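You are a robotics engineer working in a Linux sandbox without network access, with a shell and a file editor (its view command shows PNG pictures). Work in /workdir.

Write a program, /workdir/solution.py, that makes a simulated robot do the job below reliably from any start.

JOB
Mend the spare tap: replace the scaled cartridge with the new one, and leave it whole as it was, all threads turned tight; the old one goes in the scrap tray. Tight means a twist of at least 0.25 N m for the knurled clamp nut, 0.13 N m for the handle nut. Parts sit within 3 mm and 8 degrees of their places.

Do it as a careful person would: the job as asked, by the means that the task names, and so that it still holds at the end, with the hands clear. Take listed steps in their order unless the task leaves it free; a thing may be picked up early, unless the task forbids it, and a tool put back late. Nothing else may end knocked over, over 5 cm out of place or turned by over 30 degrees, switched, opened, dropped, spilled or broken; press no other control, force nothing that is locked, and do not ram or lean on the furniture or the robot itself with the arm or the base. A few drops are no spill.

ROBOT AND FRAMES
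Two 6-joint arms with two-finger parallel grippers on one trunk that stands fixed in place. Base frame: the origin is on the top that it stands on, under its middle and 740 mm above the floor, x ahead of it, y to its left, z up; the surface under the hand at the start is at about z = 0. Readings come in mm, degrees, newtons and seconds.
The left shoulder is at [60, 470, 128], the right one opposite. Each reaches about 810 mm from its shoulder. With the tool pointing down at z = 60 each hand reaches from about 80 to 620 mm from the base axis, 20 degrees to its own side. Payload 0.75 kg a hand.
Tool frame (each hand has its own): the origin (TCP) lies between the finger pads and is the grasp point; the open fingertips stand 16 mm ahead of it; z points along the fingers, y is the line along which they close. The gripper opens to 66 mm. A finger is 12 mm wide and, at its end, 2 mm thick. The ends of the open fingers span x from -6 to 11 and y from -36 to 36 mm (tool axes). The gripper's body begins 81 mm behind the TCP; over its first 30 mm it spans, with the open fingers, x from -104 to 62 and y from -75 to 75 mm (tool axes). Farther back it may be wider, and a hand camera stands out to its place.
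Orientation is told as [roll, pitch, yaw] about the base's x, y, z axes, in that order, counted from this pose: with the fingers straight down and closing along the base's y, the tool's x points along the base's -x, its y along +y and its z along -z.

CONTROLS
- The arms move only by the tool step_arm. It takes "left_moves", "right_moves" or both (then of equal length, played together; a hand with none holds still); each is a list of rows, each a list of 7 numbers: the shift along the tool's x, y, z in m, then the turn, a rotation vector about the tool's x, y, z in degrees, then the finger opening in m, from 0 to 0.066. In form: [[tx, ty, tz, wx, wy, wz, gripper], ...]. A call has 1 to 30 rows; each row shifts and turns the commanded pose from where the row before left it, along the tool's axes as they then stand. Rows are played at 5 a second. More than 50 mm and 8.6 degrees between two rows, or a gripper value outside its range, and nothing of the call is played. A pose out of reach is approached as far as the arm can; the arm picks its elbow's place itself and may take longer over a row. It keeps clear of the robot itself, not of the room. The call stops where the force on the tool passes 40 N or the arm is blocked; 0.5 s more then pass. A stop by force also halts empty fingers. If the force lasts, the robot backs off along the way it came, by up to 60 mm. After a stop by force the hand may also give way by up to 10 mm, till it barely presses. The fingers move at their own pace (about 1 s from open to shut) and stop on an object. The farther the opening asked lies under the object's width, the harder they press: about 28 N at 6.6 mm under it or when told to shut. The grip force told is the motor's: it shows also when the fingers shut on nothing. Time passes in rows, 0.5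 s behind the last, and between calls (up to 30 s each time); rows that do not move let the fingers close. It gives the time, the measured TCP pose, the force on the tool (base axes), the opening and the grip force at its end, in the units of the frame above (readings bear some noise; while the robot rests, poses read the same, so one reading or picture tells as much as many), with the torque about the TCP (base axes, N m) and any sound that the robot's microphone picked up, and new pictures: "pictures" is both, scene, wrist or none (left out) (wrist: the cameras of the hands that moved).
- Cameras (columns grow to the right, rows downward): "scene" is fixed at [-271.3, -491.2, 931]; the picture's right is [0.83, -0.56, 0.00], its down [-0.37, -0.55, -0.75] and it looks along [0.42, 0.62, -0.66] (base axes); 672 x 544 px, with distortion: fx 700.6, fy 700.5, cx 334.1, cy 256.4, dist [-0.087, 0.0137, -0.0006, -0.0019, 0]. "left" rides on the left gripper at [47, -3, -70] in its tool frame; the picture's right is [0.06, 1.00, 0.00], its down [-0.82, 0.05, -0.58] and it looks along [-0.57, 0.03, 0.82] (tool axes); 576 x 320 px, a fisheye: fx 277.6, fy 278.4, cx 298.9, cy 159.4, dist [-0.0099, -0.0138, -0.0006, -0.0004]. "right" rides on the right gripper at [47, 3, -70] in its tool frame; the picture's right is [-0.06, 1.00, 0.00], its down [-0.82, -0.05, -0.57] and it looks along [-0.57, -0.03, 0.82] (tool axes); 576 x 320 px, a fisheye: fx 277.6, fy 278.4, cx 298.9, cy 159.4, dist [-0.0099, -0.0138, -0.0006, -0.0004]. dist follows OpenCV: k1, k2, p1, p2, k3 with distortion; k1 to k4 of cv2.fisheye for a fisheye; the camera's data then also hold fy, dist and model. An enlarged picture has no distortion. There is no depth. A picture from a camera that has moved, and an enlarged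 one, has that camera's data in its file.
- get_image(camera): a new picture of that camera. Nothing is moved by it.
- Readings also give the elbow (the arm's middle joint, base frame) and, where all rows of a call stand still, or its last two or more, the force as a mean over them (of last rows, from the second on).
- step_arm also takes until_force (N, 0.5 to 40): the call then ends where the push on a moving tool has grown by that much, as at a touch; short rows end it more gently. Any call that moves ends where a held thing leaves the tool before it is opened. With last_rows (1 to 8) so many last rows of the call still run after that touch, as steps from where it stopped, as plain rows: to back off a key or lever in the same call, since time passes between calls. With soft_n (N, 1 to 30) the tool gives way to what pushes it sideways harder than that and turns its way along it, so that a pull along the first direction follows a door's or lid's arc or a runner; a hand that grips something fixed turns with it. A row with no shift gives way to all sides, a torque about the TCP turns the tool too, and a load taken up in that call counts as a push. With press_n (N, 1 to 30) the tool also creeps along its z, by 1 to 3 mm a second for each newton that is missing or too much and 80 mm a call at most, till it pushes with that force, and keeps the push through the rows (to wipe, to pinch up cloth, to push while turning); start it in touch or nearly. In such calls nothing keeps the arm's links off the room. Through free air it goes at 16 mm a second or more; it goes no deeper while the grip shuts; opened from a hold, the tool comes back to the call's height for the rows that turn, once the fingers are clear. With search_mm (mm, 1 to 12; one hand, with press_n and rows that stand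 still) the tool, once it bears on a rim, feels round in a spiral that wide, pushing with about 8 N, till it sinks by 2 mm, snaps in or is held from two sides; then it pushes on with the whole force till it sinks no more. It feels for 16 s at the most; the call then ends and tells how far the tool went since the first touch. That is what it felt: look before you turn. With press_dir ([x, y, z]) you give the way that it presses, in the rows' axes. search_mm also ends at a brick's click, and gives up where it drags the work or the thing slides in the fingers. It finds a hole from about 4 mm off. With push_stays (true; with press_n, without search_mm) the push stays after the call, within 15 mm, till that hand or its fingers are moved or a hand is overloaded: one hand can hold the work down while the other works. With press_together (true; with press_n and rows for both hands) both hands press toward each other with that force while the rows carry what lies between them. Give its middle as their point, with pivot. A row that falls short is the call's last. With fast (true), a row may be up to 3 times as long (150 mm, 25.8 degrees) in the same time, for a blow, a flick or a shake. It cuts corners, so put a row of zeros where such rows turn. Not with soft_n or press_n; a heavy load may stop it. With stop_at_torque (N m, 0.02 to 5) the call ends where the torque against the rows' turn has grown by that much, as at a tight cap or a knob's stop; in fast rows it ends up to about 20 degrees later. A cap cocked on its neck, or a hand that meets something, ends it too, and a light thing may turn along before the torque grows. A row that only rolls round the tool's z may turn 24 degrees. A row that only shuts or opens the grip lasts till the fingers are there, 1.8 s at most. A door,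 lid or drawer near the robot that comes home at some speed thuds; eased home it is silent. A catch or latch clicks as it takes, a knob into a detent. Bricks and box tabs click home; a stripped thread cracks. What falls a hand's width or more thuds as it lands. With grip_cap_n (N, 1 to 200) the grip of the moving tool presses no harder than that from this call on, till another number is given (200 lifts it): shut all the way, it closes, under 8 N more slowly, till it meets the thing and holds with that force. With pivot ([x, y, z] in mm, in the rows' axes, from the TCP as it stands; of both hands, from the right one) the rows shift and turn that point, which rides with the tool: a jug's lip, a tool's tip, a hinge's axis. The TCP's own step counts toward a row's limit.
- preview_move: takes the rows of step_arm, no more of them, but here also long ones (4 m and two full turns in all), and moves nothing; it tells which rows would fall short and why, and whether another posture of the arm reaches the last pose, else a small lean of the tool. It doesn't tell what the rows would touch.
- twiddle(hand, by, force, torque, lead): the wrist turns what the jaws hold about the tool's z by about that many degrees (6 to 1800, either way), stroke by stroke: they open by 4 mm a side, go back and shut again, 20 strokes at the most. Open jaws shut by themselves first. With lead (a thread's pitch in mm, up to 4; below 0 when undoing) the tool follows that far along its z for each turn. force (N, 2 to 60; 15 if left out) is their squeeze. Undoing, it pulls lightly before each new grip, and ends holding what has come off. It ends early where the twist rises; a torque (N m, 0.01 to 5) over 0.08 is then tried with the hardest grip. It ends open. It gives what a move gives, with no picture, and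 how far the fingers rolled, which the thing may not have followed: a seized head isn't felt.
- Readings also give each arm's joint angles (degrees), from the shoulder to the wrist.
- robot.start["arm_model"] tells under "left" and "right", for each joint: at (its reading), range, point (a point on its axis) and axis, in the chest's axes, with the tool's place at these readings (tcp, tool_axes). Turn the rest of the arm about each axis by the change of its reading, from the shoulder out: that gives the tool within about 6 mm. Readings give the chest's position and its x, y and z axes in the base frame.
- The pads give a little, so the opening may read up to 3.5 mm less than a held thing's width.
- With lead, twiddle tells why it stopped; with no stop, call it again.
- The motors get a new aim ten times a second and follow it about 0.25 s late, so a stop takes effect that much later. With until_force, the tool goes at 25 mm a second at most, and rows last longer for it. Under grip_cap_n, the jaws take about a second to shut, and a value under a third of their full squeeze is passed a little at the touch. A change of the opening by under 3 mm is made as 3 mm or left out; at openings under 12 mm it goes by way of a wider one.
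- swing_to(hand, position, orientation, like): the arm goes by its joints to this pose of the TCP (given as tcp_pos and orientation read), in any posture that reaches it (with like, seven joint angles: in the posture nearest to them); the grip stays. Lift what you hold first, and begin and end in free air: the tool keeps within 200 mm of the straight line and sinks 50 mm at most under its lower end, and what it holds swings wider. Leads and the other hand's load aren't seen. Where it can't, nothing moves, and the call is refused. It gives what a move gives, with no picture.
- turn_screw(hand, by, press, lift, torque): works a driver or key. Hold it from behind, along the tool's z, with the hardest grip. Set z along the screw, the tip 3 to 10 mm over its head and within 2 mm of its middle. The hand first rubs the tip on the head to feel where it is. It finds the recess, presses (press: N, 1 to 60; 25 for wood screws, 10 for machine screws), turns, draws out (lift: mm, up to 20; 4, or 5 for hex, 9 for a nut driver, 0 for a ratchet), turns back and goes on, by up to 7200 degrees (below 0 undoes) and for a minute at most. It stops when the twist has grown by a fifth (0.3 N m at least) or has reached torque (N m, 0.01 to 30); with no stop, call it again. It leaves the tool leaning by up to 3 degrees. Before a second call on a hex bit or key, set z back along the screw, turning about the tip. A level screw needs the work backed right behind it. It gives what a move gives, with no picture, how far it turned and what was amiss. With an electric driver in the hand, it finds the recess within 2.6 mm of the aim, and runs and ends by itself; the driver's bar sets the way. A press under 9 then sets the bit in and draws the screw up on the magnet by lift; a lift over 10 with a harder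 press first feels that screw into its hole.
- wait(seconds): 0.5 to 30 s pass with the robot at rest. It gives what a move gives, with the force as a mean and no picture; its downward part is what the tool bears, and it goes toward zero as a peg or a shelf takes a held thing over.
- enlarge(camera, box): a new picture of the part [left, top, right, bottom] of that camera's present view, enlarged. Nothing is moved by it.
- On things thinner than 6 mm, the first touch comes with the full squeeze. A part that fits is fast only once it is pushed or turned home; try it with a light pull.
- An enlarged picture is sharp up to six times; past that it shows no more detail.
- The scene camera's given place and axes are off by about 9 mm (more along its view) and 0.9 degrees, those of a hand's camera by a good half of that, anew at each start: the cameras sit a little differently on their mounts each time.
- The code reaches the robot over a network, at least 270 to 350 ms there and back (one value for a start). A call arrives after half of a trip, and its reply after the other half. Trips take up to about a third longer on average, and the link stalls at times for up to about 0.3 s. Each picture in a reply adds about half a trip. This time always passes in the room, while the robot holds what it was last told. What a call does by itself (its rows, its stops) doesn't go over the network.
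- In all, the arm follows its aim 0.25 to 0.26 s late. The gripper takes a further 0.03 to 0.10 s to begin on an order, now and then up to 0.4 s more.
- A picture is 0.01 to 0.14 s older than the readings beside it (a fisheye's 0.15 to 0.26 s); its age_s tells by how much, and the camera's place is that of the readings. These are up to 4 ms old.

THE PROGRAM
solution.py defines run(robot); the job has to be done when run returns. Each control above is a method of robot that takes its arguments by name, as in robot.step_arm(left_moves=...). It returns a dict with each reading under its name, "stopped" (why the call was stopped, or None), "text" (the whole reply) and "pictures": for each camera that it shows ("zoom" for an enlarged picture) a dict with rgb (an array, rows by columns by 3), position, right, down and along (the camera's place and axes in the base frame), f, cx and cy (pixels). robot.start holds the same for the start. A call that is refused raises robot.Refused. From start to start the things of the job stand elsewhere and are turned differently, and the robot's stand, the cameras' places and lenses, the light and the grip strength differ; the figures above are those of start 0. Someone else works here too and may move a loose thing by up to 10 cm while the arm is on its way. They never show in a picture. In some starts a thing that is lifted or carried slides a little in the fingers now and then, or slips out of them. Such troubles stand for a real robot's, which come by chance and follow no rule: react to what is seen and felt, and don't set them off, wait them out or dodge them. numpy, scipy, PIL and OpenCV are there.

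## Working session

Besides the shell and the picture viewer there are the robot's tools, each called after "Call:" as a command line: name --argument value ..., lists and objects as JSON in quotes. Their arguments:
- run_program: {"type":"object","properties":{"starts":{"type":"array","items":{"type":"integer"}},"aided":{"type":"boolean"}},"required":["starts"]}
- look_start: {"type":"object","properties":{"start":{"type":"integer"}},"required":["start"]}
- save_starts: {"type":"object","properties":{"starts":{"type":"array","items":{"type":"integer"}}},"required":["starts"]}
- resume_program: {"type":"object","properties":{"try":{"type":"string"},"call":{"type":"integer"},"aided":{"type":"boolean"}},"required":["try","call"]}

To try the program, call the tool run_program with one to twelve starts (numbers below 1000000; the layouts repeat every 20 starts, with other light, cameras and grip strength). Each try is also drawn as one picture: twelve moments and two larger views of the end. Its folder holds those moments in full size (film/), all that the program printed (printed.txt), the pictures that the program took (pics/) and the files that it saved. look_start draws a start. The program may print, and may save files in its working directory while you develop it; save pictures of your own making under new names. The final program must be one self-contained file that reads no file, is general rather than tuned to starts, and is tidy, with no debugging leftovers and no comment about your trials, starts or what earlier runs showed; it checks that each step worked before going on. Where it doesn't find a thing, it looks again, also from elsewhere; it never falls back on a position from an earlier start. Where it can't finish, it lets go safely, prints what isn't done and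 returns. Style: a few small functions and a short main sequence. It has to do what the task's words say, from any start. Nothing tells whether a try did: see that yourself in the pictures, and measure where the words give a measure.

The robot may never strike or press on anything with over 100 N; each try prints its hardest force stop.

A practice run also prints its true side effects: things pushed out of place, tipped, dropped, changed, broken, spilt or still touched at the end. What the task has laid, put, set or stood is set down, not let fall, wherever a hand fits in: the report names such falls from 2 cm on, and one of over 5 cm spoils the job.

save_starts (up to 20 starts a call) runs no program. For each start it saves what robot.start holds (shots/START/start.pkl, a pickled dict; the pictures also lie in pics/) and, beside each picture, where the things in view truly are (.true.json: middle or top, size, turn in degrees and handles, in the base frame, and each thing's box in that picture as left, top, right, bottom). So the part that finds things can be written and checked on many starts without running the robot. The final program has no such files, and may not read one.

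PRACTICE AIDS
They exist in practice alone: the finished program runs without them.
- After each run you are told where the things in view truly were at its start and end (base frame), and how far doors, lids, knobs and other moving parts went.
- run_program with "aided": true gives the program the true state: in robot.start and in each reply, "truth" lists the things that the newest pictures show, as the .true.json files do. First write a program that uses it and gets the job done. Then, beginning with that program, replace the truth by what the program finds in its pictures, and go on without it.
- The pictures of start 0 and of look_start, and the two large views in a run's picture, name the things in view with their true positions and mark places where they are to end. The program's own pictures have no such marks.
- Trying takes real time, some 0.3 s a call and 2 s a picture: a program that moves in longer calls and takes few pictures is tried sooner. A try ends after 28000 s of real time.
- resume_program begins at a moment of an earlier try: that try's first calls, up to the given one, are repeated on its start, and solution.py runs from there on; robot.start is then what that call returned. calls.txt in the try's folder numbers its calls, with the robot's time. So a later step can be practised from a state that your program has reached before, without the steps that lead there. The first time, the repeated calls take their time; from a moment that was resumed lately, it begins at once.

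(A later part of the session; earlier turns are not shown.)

Call:
run_program --starts '[1,2,3,4,5,6,7,9,10,12,13,14]' --aided true

```text
start 1: the program ran to its end; ended at 553 s after 284 calls; force stops 0; side effects: none; picture: runs/032_start1/film.png
truly, at the start (base frame, mm): new cartridge middle [110.0, 24.0, 41.0], turned -101.0 degrees; tap handle middle [270.0, 187.0, 154.0], turned -180.0 degrees; dome cover middle [270.0, 152.0, 117.0], turned 180.0 degrees; handle nut middle [270.0, 153.0, 174.0], turned -180.0 degrees; scrap top [343.0, -82.0, 4.0], turned -56.0 degrees; sediment cartridge middle [305.0, -332.0, 50.0], turned -90.0 degrees; water filter base middle [270.0, -568.0, 34.0], turned -90.0 degrees; spare tap body middle [270.0, 193.0, 58.0], turned 180.0 degrees; carbon cartridge middle [205.0, -332.0, 50.0], turned -90.0 degrees; mineral cartridge middle [405.0, -332.0, 50.0], turned -90.0 degrees; housing seal middle [405.0, -477.0, 19.0], turned -90.0 degrees; housing seal middle [405.0, -567.0, 19.0], turned -90.0 degrees; seal rest middle [405.0, -567.0, 8.0], turned -90.0 degrees; leaflet middle [555.0, 132.0, 133.0], turned -85.0 degrees; leaflet middle [576.0, -567.0, 133.0], turned -90.0 degrees; housing seal middle [405.0, -658.0, 19.0], turned -90.0 degrees
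truly, at the end (base frame, mm): new cartridge middle [110.0, 24.0, 41.0], turned -101.0 degrees; stop ring middle [252.0, 397.0, 5.0], turned 90.0 degrees; tap handle middle [334.0, 374.0, 9.0], turned 33.0 degrees; knurled clamp nut middle [251.0, 480.0, 11.0], turned -91.0 degrees; dome cover middle [320.0, 482.0, 25.0], turned 90.0 degrees; handle nut middle [283.0, 441.0, 9.0], turned -85.0 degrees; scaled cartridge middle [270.0, 155.0, 133.0], turned -180.0 degrees; scrap top [343.0, -82.0, 4.0], turned -56.0 degrees; spare tap body middle [270.0, 193.0, 58.0], turned 180.0 degrees; leaflet middle [555.0, 132.0, 133.0], turned -85.0 degrees; sediment cartridge middle [305.0, -332.0, 50.0], turned -90.0 degrees; scrap tray middle [343.0, -82.0, 11.0], turned -56.0 degrees; water filter base middle [270.0, -568.0, 34.0], turned -90.0 degrees; carbon cartridge middle [205.0, -332.0, 50.0], turned -90.0 degrees; mineral cartridge middle [405.0, -332.0, 50.0], turned -90.0 degrees; housing seal middle [405.0, -477.0, 19.0], turned -90.0 degrees

start 2: the program ran to its end; ended at 602 s after 324 calls; force stops 0; side effects: none; picture: runs/032_start2/film.png
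truly, at the start (base frame, mm): new cartridge middle [136.0, 37.0, 41.0], turned -163.0 degrees; tap handle middle [320.0, 237.0, 154.0], turned -180.0 degrees; dome cover middle [320.0, 202.0, 117.0], turned 180.0 degrees; handle nut middle [320.0, 203.0, 174.0], turned -180.0 degrees; scrap top [327.0, -46.0, 4.0], turned -112.0 degrees; water filter base middle [320.0, -518.0, 34.0], turned -90.0 degrees; spare tap body middle [320.0, 243.0, 58.0], turned 180.0 degrees; carbon cartridge middle [255.0, -282.0, 50.0], turned -90.0 degrees; sediment cartridge middle [355.0, -282.0, 50.0], turned -90.0 degrees; housing seal middle [455.0, -427.0, 19.0], turned -90.0 degrees; housing seal middle [455.0, -517.0, 19.0], turned -90.0 degrees; seal rest middle [455.0, -517.0, 8.0], turned -90.0 degrees; mineral cartridge middle [455.0, -282.0, 50.0], turned -90.0 degrees; housing seal middle [455.0, -607.0, 19.0], turned -90.0 degrees; leaflet middle [626.0, -517.0, 133.0], turned -90.0 degrees; leaflet middle [607.0, 255.0, 133.0], turned -89.0 degrees
truly, at the end (base frame, mm): new cartridge middle [136.0, 37.0, 41.0], turned -163.0 degrees; stop ring middle [304.0, 450.0, 5.0], turned 91.0 degrees; tap handle middle [384.0, 425.0, 9.0], turned 35.0 degrees; knurled clamp nut middle [305.0, 532.0, 11.0], turned -101.0 degrees; dome cover middle [370.0, 532.0, 25.0], turned 90.0 degrees; handle nut middle [334.0, 492.0, 9.0], turned -97.0 degrees; scaled cartridge middle [322.0, -42.0, 45.0], turned 179.0 degrees; scrap top [327.0, -46.0, 4.0], turned -112.0 degrees; water filter base middle [320.0, -518.0, 34.0], turned -90.0 degrees; spare tap body middle [320.0, 243.0, 58.0], turned 180.0 degrees; carbon cartridge middle [255.0, -282.0, 50.0], turned -90.0 degrees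; sediment cartridge middle [355.0, -282.0, 50.0], turned -90.0 degrees; housing seal middle [455.0, -427.0, 19.0], turned -90.0 degrees; housing seal middle [455.0, -517.0, 19.0], turned -90.0 degrees; seal rest middle [455.0, -517.0, 8.0], turned -90.0 degrees; mineral cartridge middle [455.0, -282.0, 50.0], turned -90.0 degrees

start 3: the program ran to its end; ended at 1294 s after 745 calls; force stops 0; side effects: none; picture: runs/032_start3/film.png
truly, at the start (base frame, mm): new cartridge middle [224.0, -13.0, 41.0], turned -42.0 degrees; tap handle middle [270.0, 187.0, 154.0], turned -180.0 degrees; dome cover middle [270.0, 152.0, 117.0], turned 180.0 degrees; handle nut middle [270.0, 153.0, 174.0], turned -180.0 degrees; scrap top [361.0, -62.0, 4.0], turned -88.0 degrees; spare tap body middle [270.0, 193.0, 58.0], turned 180.0 degrees; sediment cartridge middle [305.0, -332.0, 50.0], turned -90.0 degrees; water filter base middle [270.0, -568.0, 34.0], turned -90.0 degrees; carbon cartridge middle [205.0, -332.0, 50.0], turned -90.0 degrees; housing seal middle [405.0, -477.0, 19.0], turned -90.0 degrees; mineral cartridge middle [405.0, -332.0, 50.0], turned -90.0 degrees; leaflet middle [549.0, 255.0, 133.0], turned -86.0 degrees; housing seal middle [405.0, -567.0, 19.0], turned -90.0 degrees; seal rest middle [405.0, -567.0, 8.0], turned -90.0 degrees; housing seal middle [405.0, -658.0, 19.0], turned -90.0 degrees; leaflet middle [576.0, -567.0, 133.0], turned -90.0 degrees
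truly, at the end (base frame, mm): tap handle middle [270.0, 187.0, 154.0], turned 180.0 degrees; dome cover middle [270.0, 152.0, 117.0], turned -179.0 degrees; handle nut middle [270.0, 152.0, 174.0], turned -17.0 degrees; scaled cartridge middle [354.0, -50.0, 45.0], turned -180.0 degrees; scrap top [361.0, -62.0, 4.0], turned -88.0 degrees; spare tap body middle [270.0, 193.0, 58.0], turned 180.0 degrees; sediment cartridge middle [305.0, -332.0, 50.0], turned -90.0 degrees; scrap tray middle [361.0, -62.0, 11.0], turned -88.0 degrees; water filter base middle [270.0, -568.0, 34.0], turned -90.0 degrees; leaflet middle [549.0, 255.0, 133.0], turned -86.0 degrees; carbon cartridge middle [205.0, -332.0, 50.0], turned -90.0 degrees; housing seal middle [405.0, -477.0, 19.0], turned -90.0 degrees; mineral cartridge middle [405.0, -332.0, 50.0], turned -90.0 degrees; housing seal middle [405.0, -567.0, 19.0], turned -90.0 degrees; seal rest middle [405.0, -567.0, 8.0], turned -90.0 degrees; housing seal middle [405.0, -658.0, 19.0], turned -90.0 degrees

start 4: the program ran to its end; ended at 1329 s after 782 calls; force stops 0; side effects: none; picture: runs/032_start4/film.png
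truly, at the start (base frame, mm): new cartridge middle [154.0, 23.0, 41.0], turned -43.0 degrees; tap handle middle [270.0, 187.0, 154.0], turned -180.0 degrees; dome cover middle [270.0, 152.0, 117.0], turned 180.0 degrees; handle nut middle [270.0, 153.0, 174.0], turned -180.0 degrees; scrap top [299.0, -78.0, 4.0], turned 133.0 degrees; sediment cartridge middle [305.0, -332.0, 50.0], turned -90.0 degrees; water filter base middle [270.0, -568.0, 34.0], turned -90.0 degrees; carbon cartridge middle [205.0, -332.0, 50.0], turned -90.0 degrees; mineral cartridge middle [405.0, -332.0, 50.0], turned -90.0 degrees; housing seal middle [405.0, -477.0, 19.0], turned -90.0 degrees; housing seal middle [405.0, -567.0, 19.0], turned -90.0 degrees; seal rest middle [405.0, -567.0, 8.0], turned -90.0 degrees; leaflet middle [539.0, 229.0, 133.0], turned -92.0 degrees; spare tap body middle [270.0, 193.0, 58.0], turned 180.0 degrees; leaflet middle [576.0, -567.0, 133.0], turned -90.0 degrees; housing seal middle [405.0, -658.0, 19.0], turned -90.0 degrees
truly, at the end (base frame, mm): tap handle middle [272.0, 187.0, 154.0], turned 178.0 degrees; dome cover middle [270.0, 152.0, 117.0], turned -178.0 degrees; handle nut middle [270.0, 152.0, 174.0], turned -17.0 degrees; scaled cartridge middle [296.0, -76.0, 45.0], turned 174.0 degrees; scrap top [299.0, -79.0, 4.0], turned 133.0 degrees; spare tap body middle [270.0, 193.0, 58.0], turned 180.0 degrees; leaflet middle [539.0, 229.0, 133.0], turned -92.0 degrees; sediment cartridge middle [305.0, -332.0, 50.0], turned -90.0 degrees; scrap tray middle [299.0, -79.0, 11.0], turned 133.0 degrees; water filter base middle [270.0, -568.0, 34.0], turned -90.0 degrees; carbon cartridge middle [205.0, -332.0, 50.0], turned -90.0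 degrees; mineral cartridge middle [405.0, -332.0, 50.0], turned -90.0 degrees; housing seal middle [405.0, -477.0, 19.0], turned -90.0 degrees; housing seal middle [405.0, -567.0, 19.0], turned -90.0 degrees; seal rest middle [405.0, -567.0, 8.0], turned -90.0 degrees; leaflet middle [576.0, -567.0, 133.0], turned -90.0 degrees

start 5: the program ran to its end; ended at 589 s after 311 calls; force stops 0; side effects: tp new is still touched; picture: runs/032_start5/film.png
truly, at the start (base frame, mm): new cartridge middle [170.0, 42.0, 41.0], turned 70.0 degrees; tap handle middle [270.0, 237.0, 154.0], turned -180.0 degrees; dome cover middle [270.0, 202.0, 117.0], turned 180.0 degrees; handle nut middle [270.0, 203.0, 174.0], turned -180.0 degrees; scrap top [314.0, -1.0, 4.0], turned -40.0 degrees; water filter base middle [270.0, -518.0, 34.0], turned -90.0 degrees; spare tap body middle [270.0, 243.0, 58.0], turned 180.0 degrees; housing seal middle [405.0, -427.0, 19.0], turned -90.0 degrees; housing seal middle [405.0, -517.0, 19.0], turned -90.0 degrees; sediment cartridge middle [305.0, -282.0, 50.0], turned -90.0 degrees; seal rest middle [405.0, -517.0, 8.0], turned -90.0 degrees; carbon cartridge middle [205.0, -282.0, 50.0], turned -90.0 degrees; leaflet middle [531.0, 283.0, 133.0], turned -89.0 degrees; mineral cartridge middle [405.0, -282.0, 50.0], turned -90.0 degrees; housing seal middle [405.0, -607.0, 19.0], turned -90.0 degrees; leaflet middle [576.0, -517.0, 133.0], turned -90.0 degrees
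truly, at the end (base frame, mm): new cartridge middle [270.0, 204.0, 177.0], turned -180.0 degrees; stop ring middle [254.0, 448.0, 5.0], turned 90.0 degrees; tap handle middle [334.0, 425.0, 9.0], turned 35.0 degrees; knurled clamp nut middle [255.0, 533.0, 11.0], turned -90.0 degrees; dome cover middle [322.0, 532.0, 25.0], turned 89.0 degrees; handle nut middle [284.0, 492.0, 9.0], turned -90.0 degrees; scaled cartridge middle [315.0, -2.0, 45.0], turned 178.0 degrees; scrap top [314.0, -2.0, 4.0], turned -40.0 degrees; spare tap body middle [270.0, 243.0, 58.0], turned 180.0 degrees; scrap tray middle [314.0, -2.0, 11.0], turned -40.0 degrees; leaflet middle [531.0, 283.0, 133.0], turned -89.0 degrees; water filter base middle [270.0, -518.0, 34.0], turned -90.0 degrees; housing seal middle [405.0, -427.0, 19.0], turned -90.0 degrees; housing seal middle [405.0, -517.0, 19.0], turned -90.0 degrees; sediment cartridge middle [305.0, -282.0, 50.0], turned -90.0 degrees; seal rest middle [405.0, -517.0, 8.0], turned -90.0 degrees

start 6: the program ran to its end; ended at 311 s after 163 calls; force stops 0; side effects: none; picture: runs/032_start6/film.png
truly, at the start (base frame, mm): new cartridge middle [128.0, -53.0, 41.0], turned 131.0 degrees; tap handle middle [270.0, 187.0, 154.0], turned -180.0 degrees; dome cover middle [270.0, 152.0, 117.0], turned 180.0 degrees; handle nut middle [270.0, 153.0, 174.0], turned -180.0 degrees; scrap top [338.0, -22.0, 4.0], turned -85.0 degrees; spare tap body middle [270.0, 193.0, 58.0], turned 180.0 degrees; sediment cartridge middle [305.0, -332.0, 50.0], turned -90.0 degrees; water filter base middle [270.0, -568.0, 34.0], turned -90.0 degrees; carbon cartridge middle [205.0, -332.0, 50.0], turned -90.0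 degrees; housing seal middle [405.0, -477.0, 19.0], turned -90.0 degrees; mineral cartridge middle [405.0, -332.0, 50.0], turned -90.0 degrees; leaflet middle [545.0, 161.0, 133.0], turned -82.0 degrees; housing seal middle [405.0, -567.0, 19.0], turned -90.0 degrees; seal rest middle [405.0, -567.0, 8.0], turned -90.0 degrees; leaflet middle [576.0, -567.0, 133.0], turned -90.0 degrees; housing seal middle [405.0, -658.0, 19.0], turned -90.0 degrees
truly, at the end (base frame, mm): new cartridge middle [128.0, -53.0, 41.0], turned 131.0 degrees; stop ring middle [270.0, 153.0, 132.0], turned -180.0 degrees; tap handle middle [379.0, 171.0, 14.0], turned -95.0 degrees; dome cover middle [270.0, 153.0, 117.0], turned 180.0 degrees; handle nut middle [283.0, 442.0, 9.0], turned -86.0 degrees; scaled cartridge middle [270.0, 155.0, 132.0], turned -180.0 degrees; scrap top [338.0, -22.0, 4.0], turned -85.0 degrees; spare tap body middle [270.0, 193.0, 58.0], turned 180.0 degrees; sediment cartridge middle [305.0, -332.0, 50.0], turned -90.0 degrees; water filter base middle [270.0, -568.0, 34.0], turned -90.0 degrees; carbon cartridge middle [205.0, -332.0, 50.0], turned -90.0 degrees; housing seal middle [405.0, -477.0, 19.0], turned -90.0 degrees; mineral cartridge middle [405.0, -332.0, 50.0], turned -90.0 degrees; housing seal middle [405.0, -567.0, 19.0], turned -90.0 degrees; seal rest middle [405.0, -567.0, 8.0], turned -90.0 degrees; scrap tray middle [338.0, -22.0, 11.0], turned -85.0 degrees

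start 7: the program ran to its end; ended at 1339 s after 772 calls; force stops 0; side effects: none; picture: runs/032_start7/film.png
truly, at the start (base frame, mm): new cartridge middle [264.0, -24.0, 41.0], turned 81.0 degrees; tap handle middle [320.0, 187.0, 154.0], turned -180.0 degrees; dome cover middle [320.0, 152.0, 117.0], turned 180.0 degrees; handle nut middle [320.0, 153.0, 174.0], turned -180.0 degrees; scrap top [428.0, -22.0, 4.0], turned -104.0 degrees; carbon cartridge middle [255.0, -332.0, 50.0], turned -90.0 degrees; sediment cartridge middle [355.0, -332.0, 50.0], turned -90.0 degrees; water filter base middle [320.0, -568.0, 34.0], turned -90.0 degrees; spare tap body middle [320.0, 193.0, 58.0], turned 180.0 degrees; mineral cartridge middle [455.0, -332.0, 50.0], turned -90.0 degrees; housing seal middle [455.0, -477.0, 19.0], turned -90.0 degrees; housing seal middle [455.0, -567.0, 19.0], turned -90.0 degrees; seal rest middle [455.0, -567.0, 8.0], turned -90.0 degrees; leaflet middle [595.0, 281.0, 133.0], turned -86.0 degrees; inlet elbow middle [275.0, -244.0, 18.0], turned -90.0 degrees; flow knob middle [375.0, -253.0, 13.0], turned -90.0 degrees
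truly, at the end (base frame, mm): tap handle middle [321.0, 187.0, 154.0], turned 179.0 degrees; dome cover middle [320.0, 152.0, 117.0], turned -180.0 degrees; handle nut middle [320.0, 152.0, 174.0], turned -20.0 degrees; scaled cartridge middle [421.0, -12.0, 45.0], turned -174.0 degrees; scrap top [428.0, -23.0, 4.0], turned -104.0 degrees; spare tap body middle [320.0, 193.0, 58.0], turned 180.0 degrees; scrap tray middle [428.0, -23.0, 11.0], turned -104.0 degrees; carbon cartridge middle [255.0, -332.0, 50.0], turned -90.0 degrees; sediment cartridge middle [355.0, -332.0, 50.0], turned -90.0 degrees; water filter base middle [320.0, -568.0, 34.0], turned -90.0 degrees; leaflet middle [595.0, 281.0, 133.0], turned -86.0 degrees; mineral cartridge middle [455.0, -332.0, 50.0], turned -90.0 degrees; housing seal middle [455.0, -477.0, 19.0], turned -90.0 degrees; housing seal middle [455.0, -567.0, 19.0], turned -90.0 degrees; seal rest middle [455.0, -567.0, 8.0], turned -90.0 degrees; inlet elbow middle [275.0, -244.0, 18.0], turned -90.0 degrees

start 9: the program ran to its end; ended at 1290 s after 760 calls; force stops 0; side effects: none; picture: runs/032_start9/film.png
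truly, at the start (base frame, mm): new cartridge middle [312.0, 60.0, 41.0], turned -24.0 degrees; tap handle middle [320.0, 237.0, 154.0], turned -180.0 degrees; dome cover middle [320.0, 202.0, 117.0], turned 180.0 degrees; handle nut middle [320.0, 203.0, 174.0], turned -180.0 degrees; scrap top [331.0, -80.0, 4.0], turned -99.0 degrees; leaflet middle [547.0, 295.0, 133.0], turned -101.0 degrees; spare tap body middle [320.0, 243.0, 58.0], turned 180.0 degrees; water filter base middle [320.0, -518.0, 34.0], turned -90.0 degrees; carbon cartridge middle [255.0, -282.0, 50.0], turned -90.0 degrees; sediment cartridge middle [355.0, -282.0, 50.0], turned -90.0 degrees; housing seal middle [455.0, -427.0, 19.0], turned -90.0 degrees; housing seal middle [455.0, -517.0, 19.0], turned -90.0 degrees; seal rest middle [455.0, -517.0, 8.0], turned -90.0 degrees; mineral cartridge middle [455.0, -282.0, 50.0], turned -90.0 degrees; housing seal middle [455.0, -607.0, 19.0], turned -90.0 degrees; leaflet middle [626.0, -517.0, 133.0], turned -90.0 degrees
truly, at the end (base frame, mm): tap handle middle [321.0, 237.0, 154.0], turned 179.0 degrees; dome cover middle [320.0, 202.0, 117.0], turned -180.0 degrees; handle nut middle [320.0, 202.0, 174.0], turned -24.0 degrees; scaled cartridge middle [330.0, -70.0, 45.0], turned 176.0 degrees; scrap top [331.0, -81.0, 4.0], turned -100.0 degrees; spare tap body middle [320.0, 243.0, 58.0], turned 180.0 degrees; leaflet middle [547.0, 295.0, 133.0], turned -101.0 degrees; water filter base middle [320.0, -518.0, 34.0], turned -90.0 degrees; carbon cartridge middle [255.0, -282.0, 50.0], turned -90.0 degrees; sediment cartridge middle [355.0, -282.0, 50.0], turned -90.0 degrees; housing seal middle [455.0, -427.0, 19.0], turned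 -90.0 degrees; housing seal middle [455.0, -517.0, 19.0], turned -90.0 degrees; scrap tray middle [331.0, -81.0, 11.0], turned -100.0 degrees; seal rest middle [455.0, -517.0, 8.0], turned -90.0 degrees; mineral cartridge middle [455.0, -282.0, 50.0], turned -90.0 degrees; housing seal middle [455.0, -607.0, 19.0], turned -90.0 degrees

start 10: the program ran to its end; ended at 1288 s after 791 calls; force stops 0; side effects: none; picture: runs/032_start10/film.png
truly, at the start (base frame, mm): new cartridge middle [228.0, 84.0, 41.0], turned -152.0 degrees; tap handle middle [320.0, 237.0, 154.0], turned -180.0 degrees; dome cover middle [320.0, 202.0, 117.0], turned 180.0 degrees; handle nut middle [320.0, 203.0, 174.0], turned -180.0 degrees; scrap top [367.0, 1.0, 4.0], turned 32.0 degrees; water filter base middle [320.0, -518.0, 34.0], turned -90.0 degrees; carbon cartridge middle [255.0, -282.0, 50.0], turned -90.0 degrees; sediment cartridge middle [355.0, -282.0, 50.0], turned -90.0 degrees; housing seal middle [455.0, -427.0, 19.0], turned -90.0 degrees; housing seal middle [455.0, -517.0, 19.0], turned -90.0 degrees; seal rest middle [455.0, -517.0, 8.0], turned -90.0 degrees; mineral cartridge middle [455.0, -282.0, 50.0], turned -90.0 degrees; spare tap body middle [320.0, 243.0, 58.0], turned 180.0 degrees; housing seal middle [455.0, -607.0, 19.0], turned -90.0 degrees; leaflet middle [626.0, -517.0, 133.0], turned -90.0 degrees; inlet elbow middle [275.0, -194.0, 18.0], turned -90.0 degrees
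truly, at the end (base frame, mm): tap handle middle [321.0, 237.0, 154.0], turned 180.0 degrees; dome cover middle [320.0, 203.0, 117.0], turned -180.0 degrees; handle nut middle [320.0, 203.0, 174.0], turned -29.0 degrees; scaled cartridge middle [368.0, 0.0, 45.0], turned -176.0 degrees; scrap top [367.0, 1.0, 4.0], turned 32.0 degrees; spare tap body middle [320.0, 243.0, 58.0], turned 180.0 degrees; leaflet middle [572.0, 171.0, 133.0], turned -93.0 degrees; scrap tray middle [367.0, 1.0, 11.0], turned 32.0 degrees; water filter base middle [320.0, -518.0, 34.0], turned -90.0 degrees; carbon cartridge middle [255.0, -282.0, 50.0], turned -90.0 degrees; sediment cartridge middle [355.0, -282.0, 50.0], turned -90.0 degrees; housing seal middle [455.0, -427.0, 19.0], turned -90.0 degrees; housing seal middle [455.0, -517.0, 19.0], turned -90.0 degrees; seal rest middle [455.0, -517.0, 8.0], turned -90.0 degrees; mineral cartridge middle [455.0, -282.0, 50.0], turned -90.0 degrees; housing seal middle [455.0, -607.0, 19.0], turned -90.0 degrees

start 12: the program ran to its end; ended at 1326 s after 760 calls; force stops 0; side effects: none; picture: runs/032_start12/film.png
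truly, at the start (base frame, mm): new cartridge middle [116.0, 133.0, 41.0], turned 31.0 degrees; tap handle middle [270.0, 187.0, 154.0], turned -180.0 degrees; dome cover middle [270.0, 152.0, 117.0], turned 180.0 degrees; handle nut middle [270.0, 153.0, 174.0], turned -180.0 degrees; scrap top [285.0, -81.0, 4.0], turned 127.0 degrees; sediment cartridge middle [305.0, -332.0, 50.0], turned -90.0 degrees; water filter base middle [270.0, -568.0, 34.0], turned -90.0 degrees; carbon cartridge middle [205.0, -332.0, 50.0], turned -90.0 degrees; housing seal middle [405.0, -477.0, 19.0], turned -90.0 degrees; mineral cartridge middle [405.0, -332.0, 50.0], turned -90.0 degrees; housing seal middle [405.0, -567.0, 19.0], turned -90.0 degrees; seal rest middle [405.0, -567.0, 8.0], turned -90.0 degrees; spare tap body middle [270.0, 193.0, 58.0], turned 180.0 degrees; housing seal middle [405.0, -658.0, 19.0], turned -90.0 degrees; leaflet middle [576.0, -567.0, 133.0], turned -90.0 degrees; leaflet middle [521.0, 160.0, 133.0], turned -91.0 degrees
truly, at the end (base frame, mm): tap handle middle [271.0, 187.0, 154.0], turned 178.0 degrees; dome cover middle [270.0, 152.0, 117.0], turned -179.0 degrees; handle nut middle [270.0, 152.0, 174.0], turned -17.0 degrees; scaled cartridge middle [284.0, -77.0, 45.0], turned 172.0 degrees; scrap top [285.0, -81.0, 4.0], turned 127.0 degrees; spare tap body middle [270.0, 193.0, 58.0], turned 180.0 degrees; leaflet middle [521.0, 160.0, 133.0], turned -91.0 degrees; sediment cartridge middle [305.0, -332.0, 50.0], turned -90.0 degrees; scrap tray middle [285.0, -81.0, 11.0], turned 127.0 degrees; water filter base middle [270.0, -568.0, 34.0], turned -90.0 degrees; carbon cartridge middle [205.0, -332.0, 50.0], turned -90.0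 degrees; housing seal middle [405.0, -477.0, 19.0], turned -90.0 degrees; mineral cartridge middle [405.0, -332.0, 50.0], turned -90.0 degrees; housing seal middle [405.0, -567.0, 19.0], turned -90.0 degrees; seal rest middle [405.0, -567.0, 8.0], turned -90.0 degrees; housing seal middle [405.0, -658.0, 19.0], turned -90.0 degrees

start 13: the program ran to its end; ended at 1295 s after 741 calls; force stops 0; side effects: none; picture: runs/032_start13/film.png
truly, at the start (base frame, mm): new cartridge middle [165.0, -1.0, 41.0], turned 175.0 degrees; tap handle middle [270.0, 187.0, 154.0], turned -180.0 degrees; dome cover middle [270.0, 152.0, 117.0], turned 180.0 degrees; handle nut middle [270.0, 153.0, 174.0], turned -180.0 degrees; scrap top [292.0, -111.0, 4.0], turned 130.0 degrees; spare tap body middle [270.0, 193.0, 58.0], turned 180.0 degrees; sediment cartridge middle [305.0, -332.0, 50.0], turned -90.0 degrees; water filter base middle [270.0, -568.0, 34.0], turned -90.0 degrees; carbon cartridge middle [205.0, -332.0, 50.0], turned -90.0 degrees; mineral cartridge middle [405.0, -332.0, 50.0], turned -90.0 degrees; housing seal middle [405.0, -477.0, 19.0], turned -90.0 degrees; housing seal middle [405.0, -567.0, 19.0], turned -90.0 degrees; leaflet middle [499.0, 102.0, 133.0], turned -95.0 degrees; seal rest middle [405.0, -567.0, 8.0], turned -90.0 degrees; leaflet middle [576.0, -567.0, 133.0], turned -90.0 degrees; housing seal middle [405.0, -658.0, 19.0], turned -90.0 degrees
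truly, at the end (base frame, mm): tap handle middle [271.0, 188.0, 154.0], turned 177.0 degrees; dome cover middle [270.0, 152.0, 117.0], turned -179.0 degrees; handle nut middle [270.0, 152.0, 174.0], turned -18.0 degrees; scaled cartridge middle [290.0, -95.0, 45.0], turned 170.0 degrees; scrap top [292.0, -111.0, 4.0], turned 130.0 degrees; spare tap body middle [270.0, 193.0, 58.0], turned 180.0 degrees; leaflet middle [499.0, 102.0, 133.0], turned -95.0 degrees; sediment cartridge middle [305.0, -332.0, 50.0], turned -90.0 degrees; water filter base middle [270.0, -568.0, 34.0], turned -90.0 degrees; carbon cartridge middle [205.0, -332.0, 50.0], turned -90.0 degrees; mineral cartridge middle [405.0, -332.0, 50.0], turned -90.0 degrees; housing seal middle [405.0, -477.0, 19.0], turned -90.0 degrees; housing seal middle [405.0, -567.0, 19.0], turned -90.0 degrees; scrap tray middle [292.0, -111.0, 11.0], turned 130.0 degrees; seal rest middle [405.0, -567.0, 8.0], turned -90.0 degrees; leaflet middle [576.0, -567.0, 133.0], turned -90.0 degrees

start 14: the program ran to its end; ended at 1207 s after 702 calls; force stops 0; side effects: none; picture: runs/032_start14/film.png
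truly, at the start (base frame, mm): new cartridge middle [148.0, 34.0, 41.0], turned 169.0 degrees; tap handle middle [270.0, 237.0, 154.0], turned -180.0 degrees; dome cover middle [270.0, 202.0, 117.0], turned 180.0 degrees; handle nut middle [270.0, 203.0, 174.0], turned -180.0 degrees; scrap top [285.0, 8.0, 4.0], turned -88.0 degrees; water filter base middle [270.0, -518.0, 34.0], turned -90.0 degrees; housing seal middle [405.0, -427.0, 19.0], turned -90.0 degrees; housing seal middle [405.0, -517.0, 19.0], turned -90.0 degrees; sediment cartridge middle [305.0, -282.0, 50.0], turned -90.0 degrees; seal rest middle [405.0, -517.0, 8.0], turned -90.0 degrees; carbon cartridge middle [205.0, -282.0, 50.0], turned -90.0 degrees; mineral cartridge middle [405.0, -282.0, 50.0], turned -90.0 degrees; housing seal middle [405.0, -607.0, 19.0], turned -90.0 degrees; leaflet middle [576.0, -517.0, 133.0], turned -90.0 degrees; leaflet middle [505.0, 258.0, 133.0], turned -80.0 degrees; spare tap body middle [270.0, 243.0, 58.0], turned 180.0 degrees
truly, at the end (base frame, mm): new cartridge middle [270.0, 205.0, 132.0], turned -179.0 degrees; stop ring middle [270.0, 203.0, 132.0], turned 180.0 degrees; tap handle middle [311.0, 452.0, 9.0], turned 32.0 degrees; dome cover middle [270.0, 202.0, 117.0], turned -180.0 degrees; handle nut middle [273.0, 504.0, 9.0], turned -95.0 degrees; scaled cartridge middle [287.0, 14.0, 45.0], turned 176.0 degrees; scrap top [285.0, 8.0, 4.0], turned -88.0 degrees; spare tap body middle [270.0, 243.0, 58.0], turned 180.0 degrees; water filter base middle [270.0, -518.0, 34.0], turned -90.0 degrees; housing seal middle [405.0, -427.0, 19.0], turned -90.0 degrees; housing seal middle [405.0, -517.0, 19.0], turned -90.0 degrees; sediment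 cartridge middle [305.0, -282.0, 50.0], turned -90.0 degrees; seal rest middle [405.0, -517.0, 8.0], turned -90.0 degrees; carbon cartridge middle [205.0, -282.0, 50.0], turned -90.0 degrees; mineral cartridge middle [405.0, -282.0, 50.0], turned -90.0 degrees; scrap tray middle [285.0, 8.0, 11.0], turned -88.0 degrees
```

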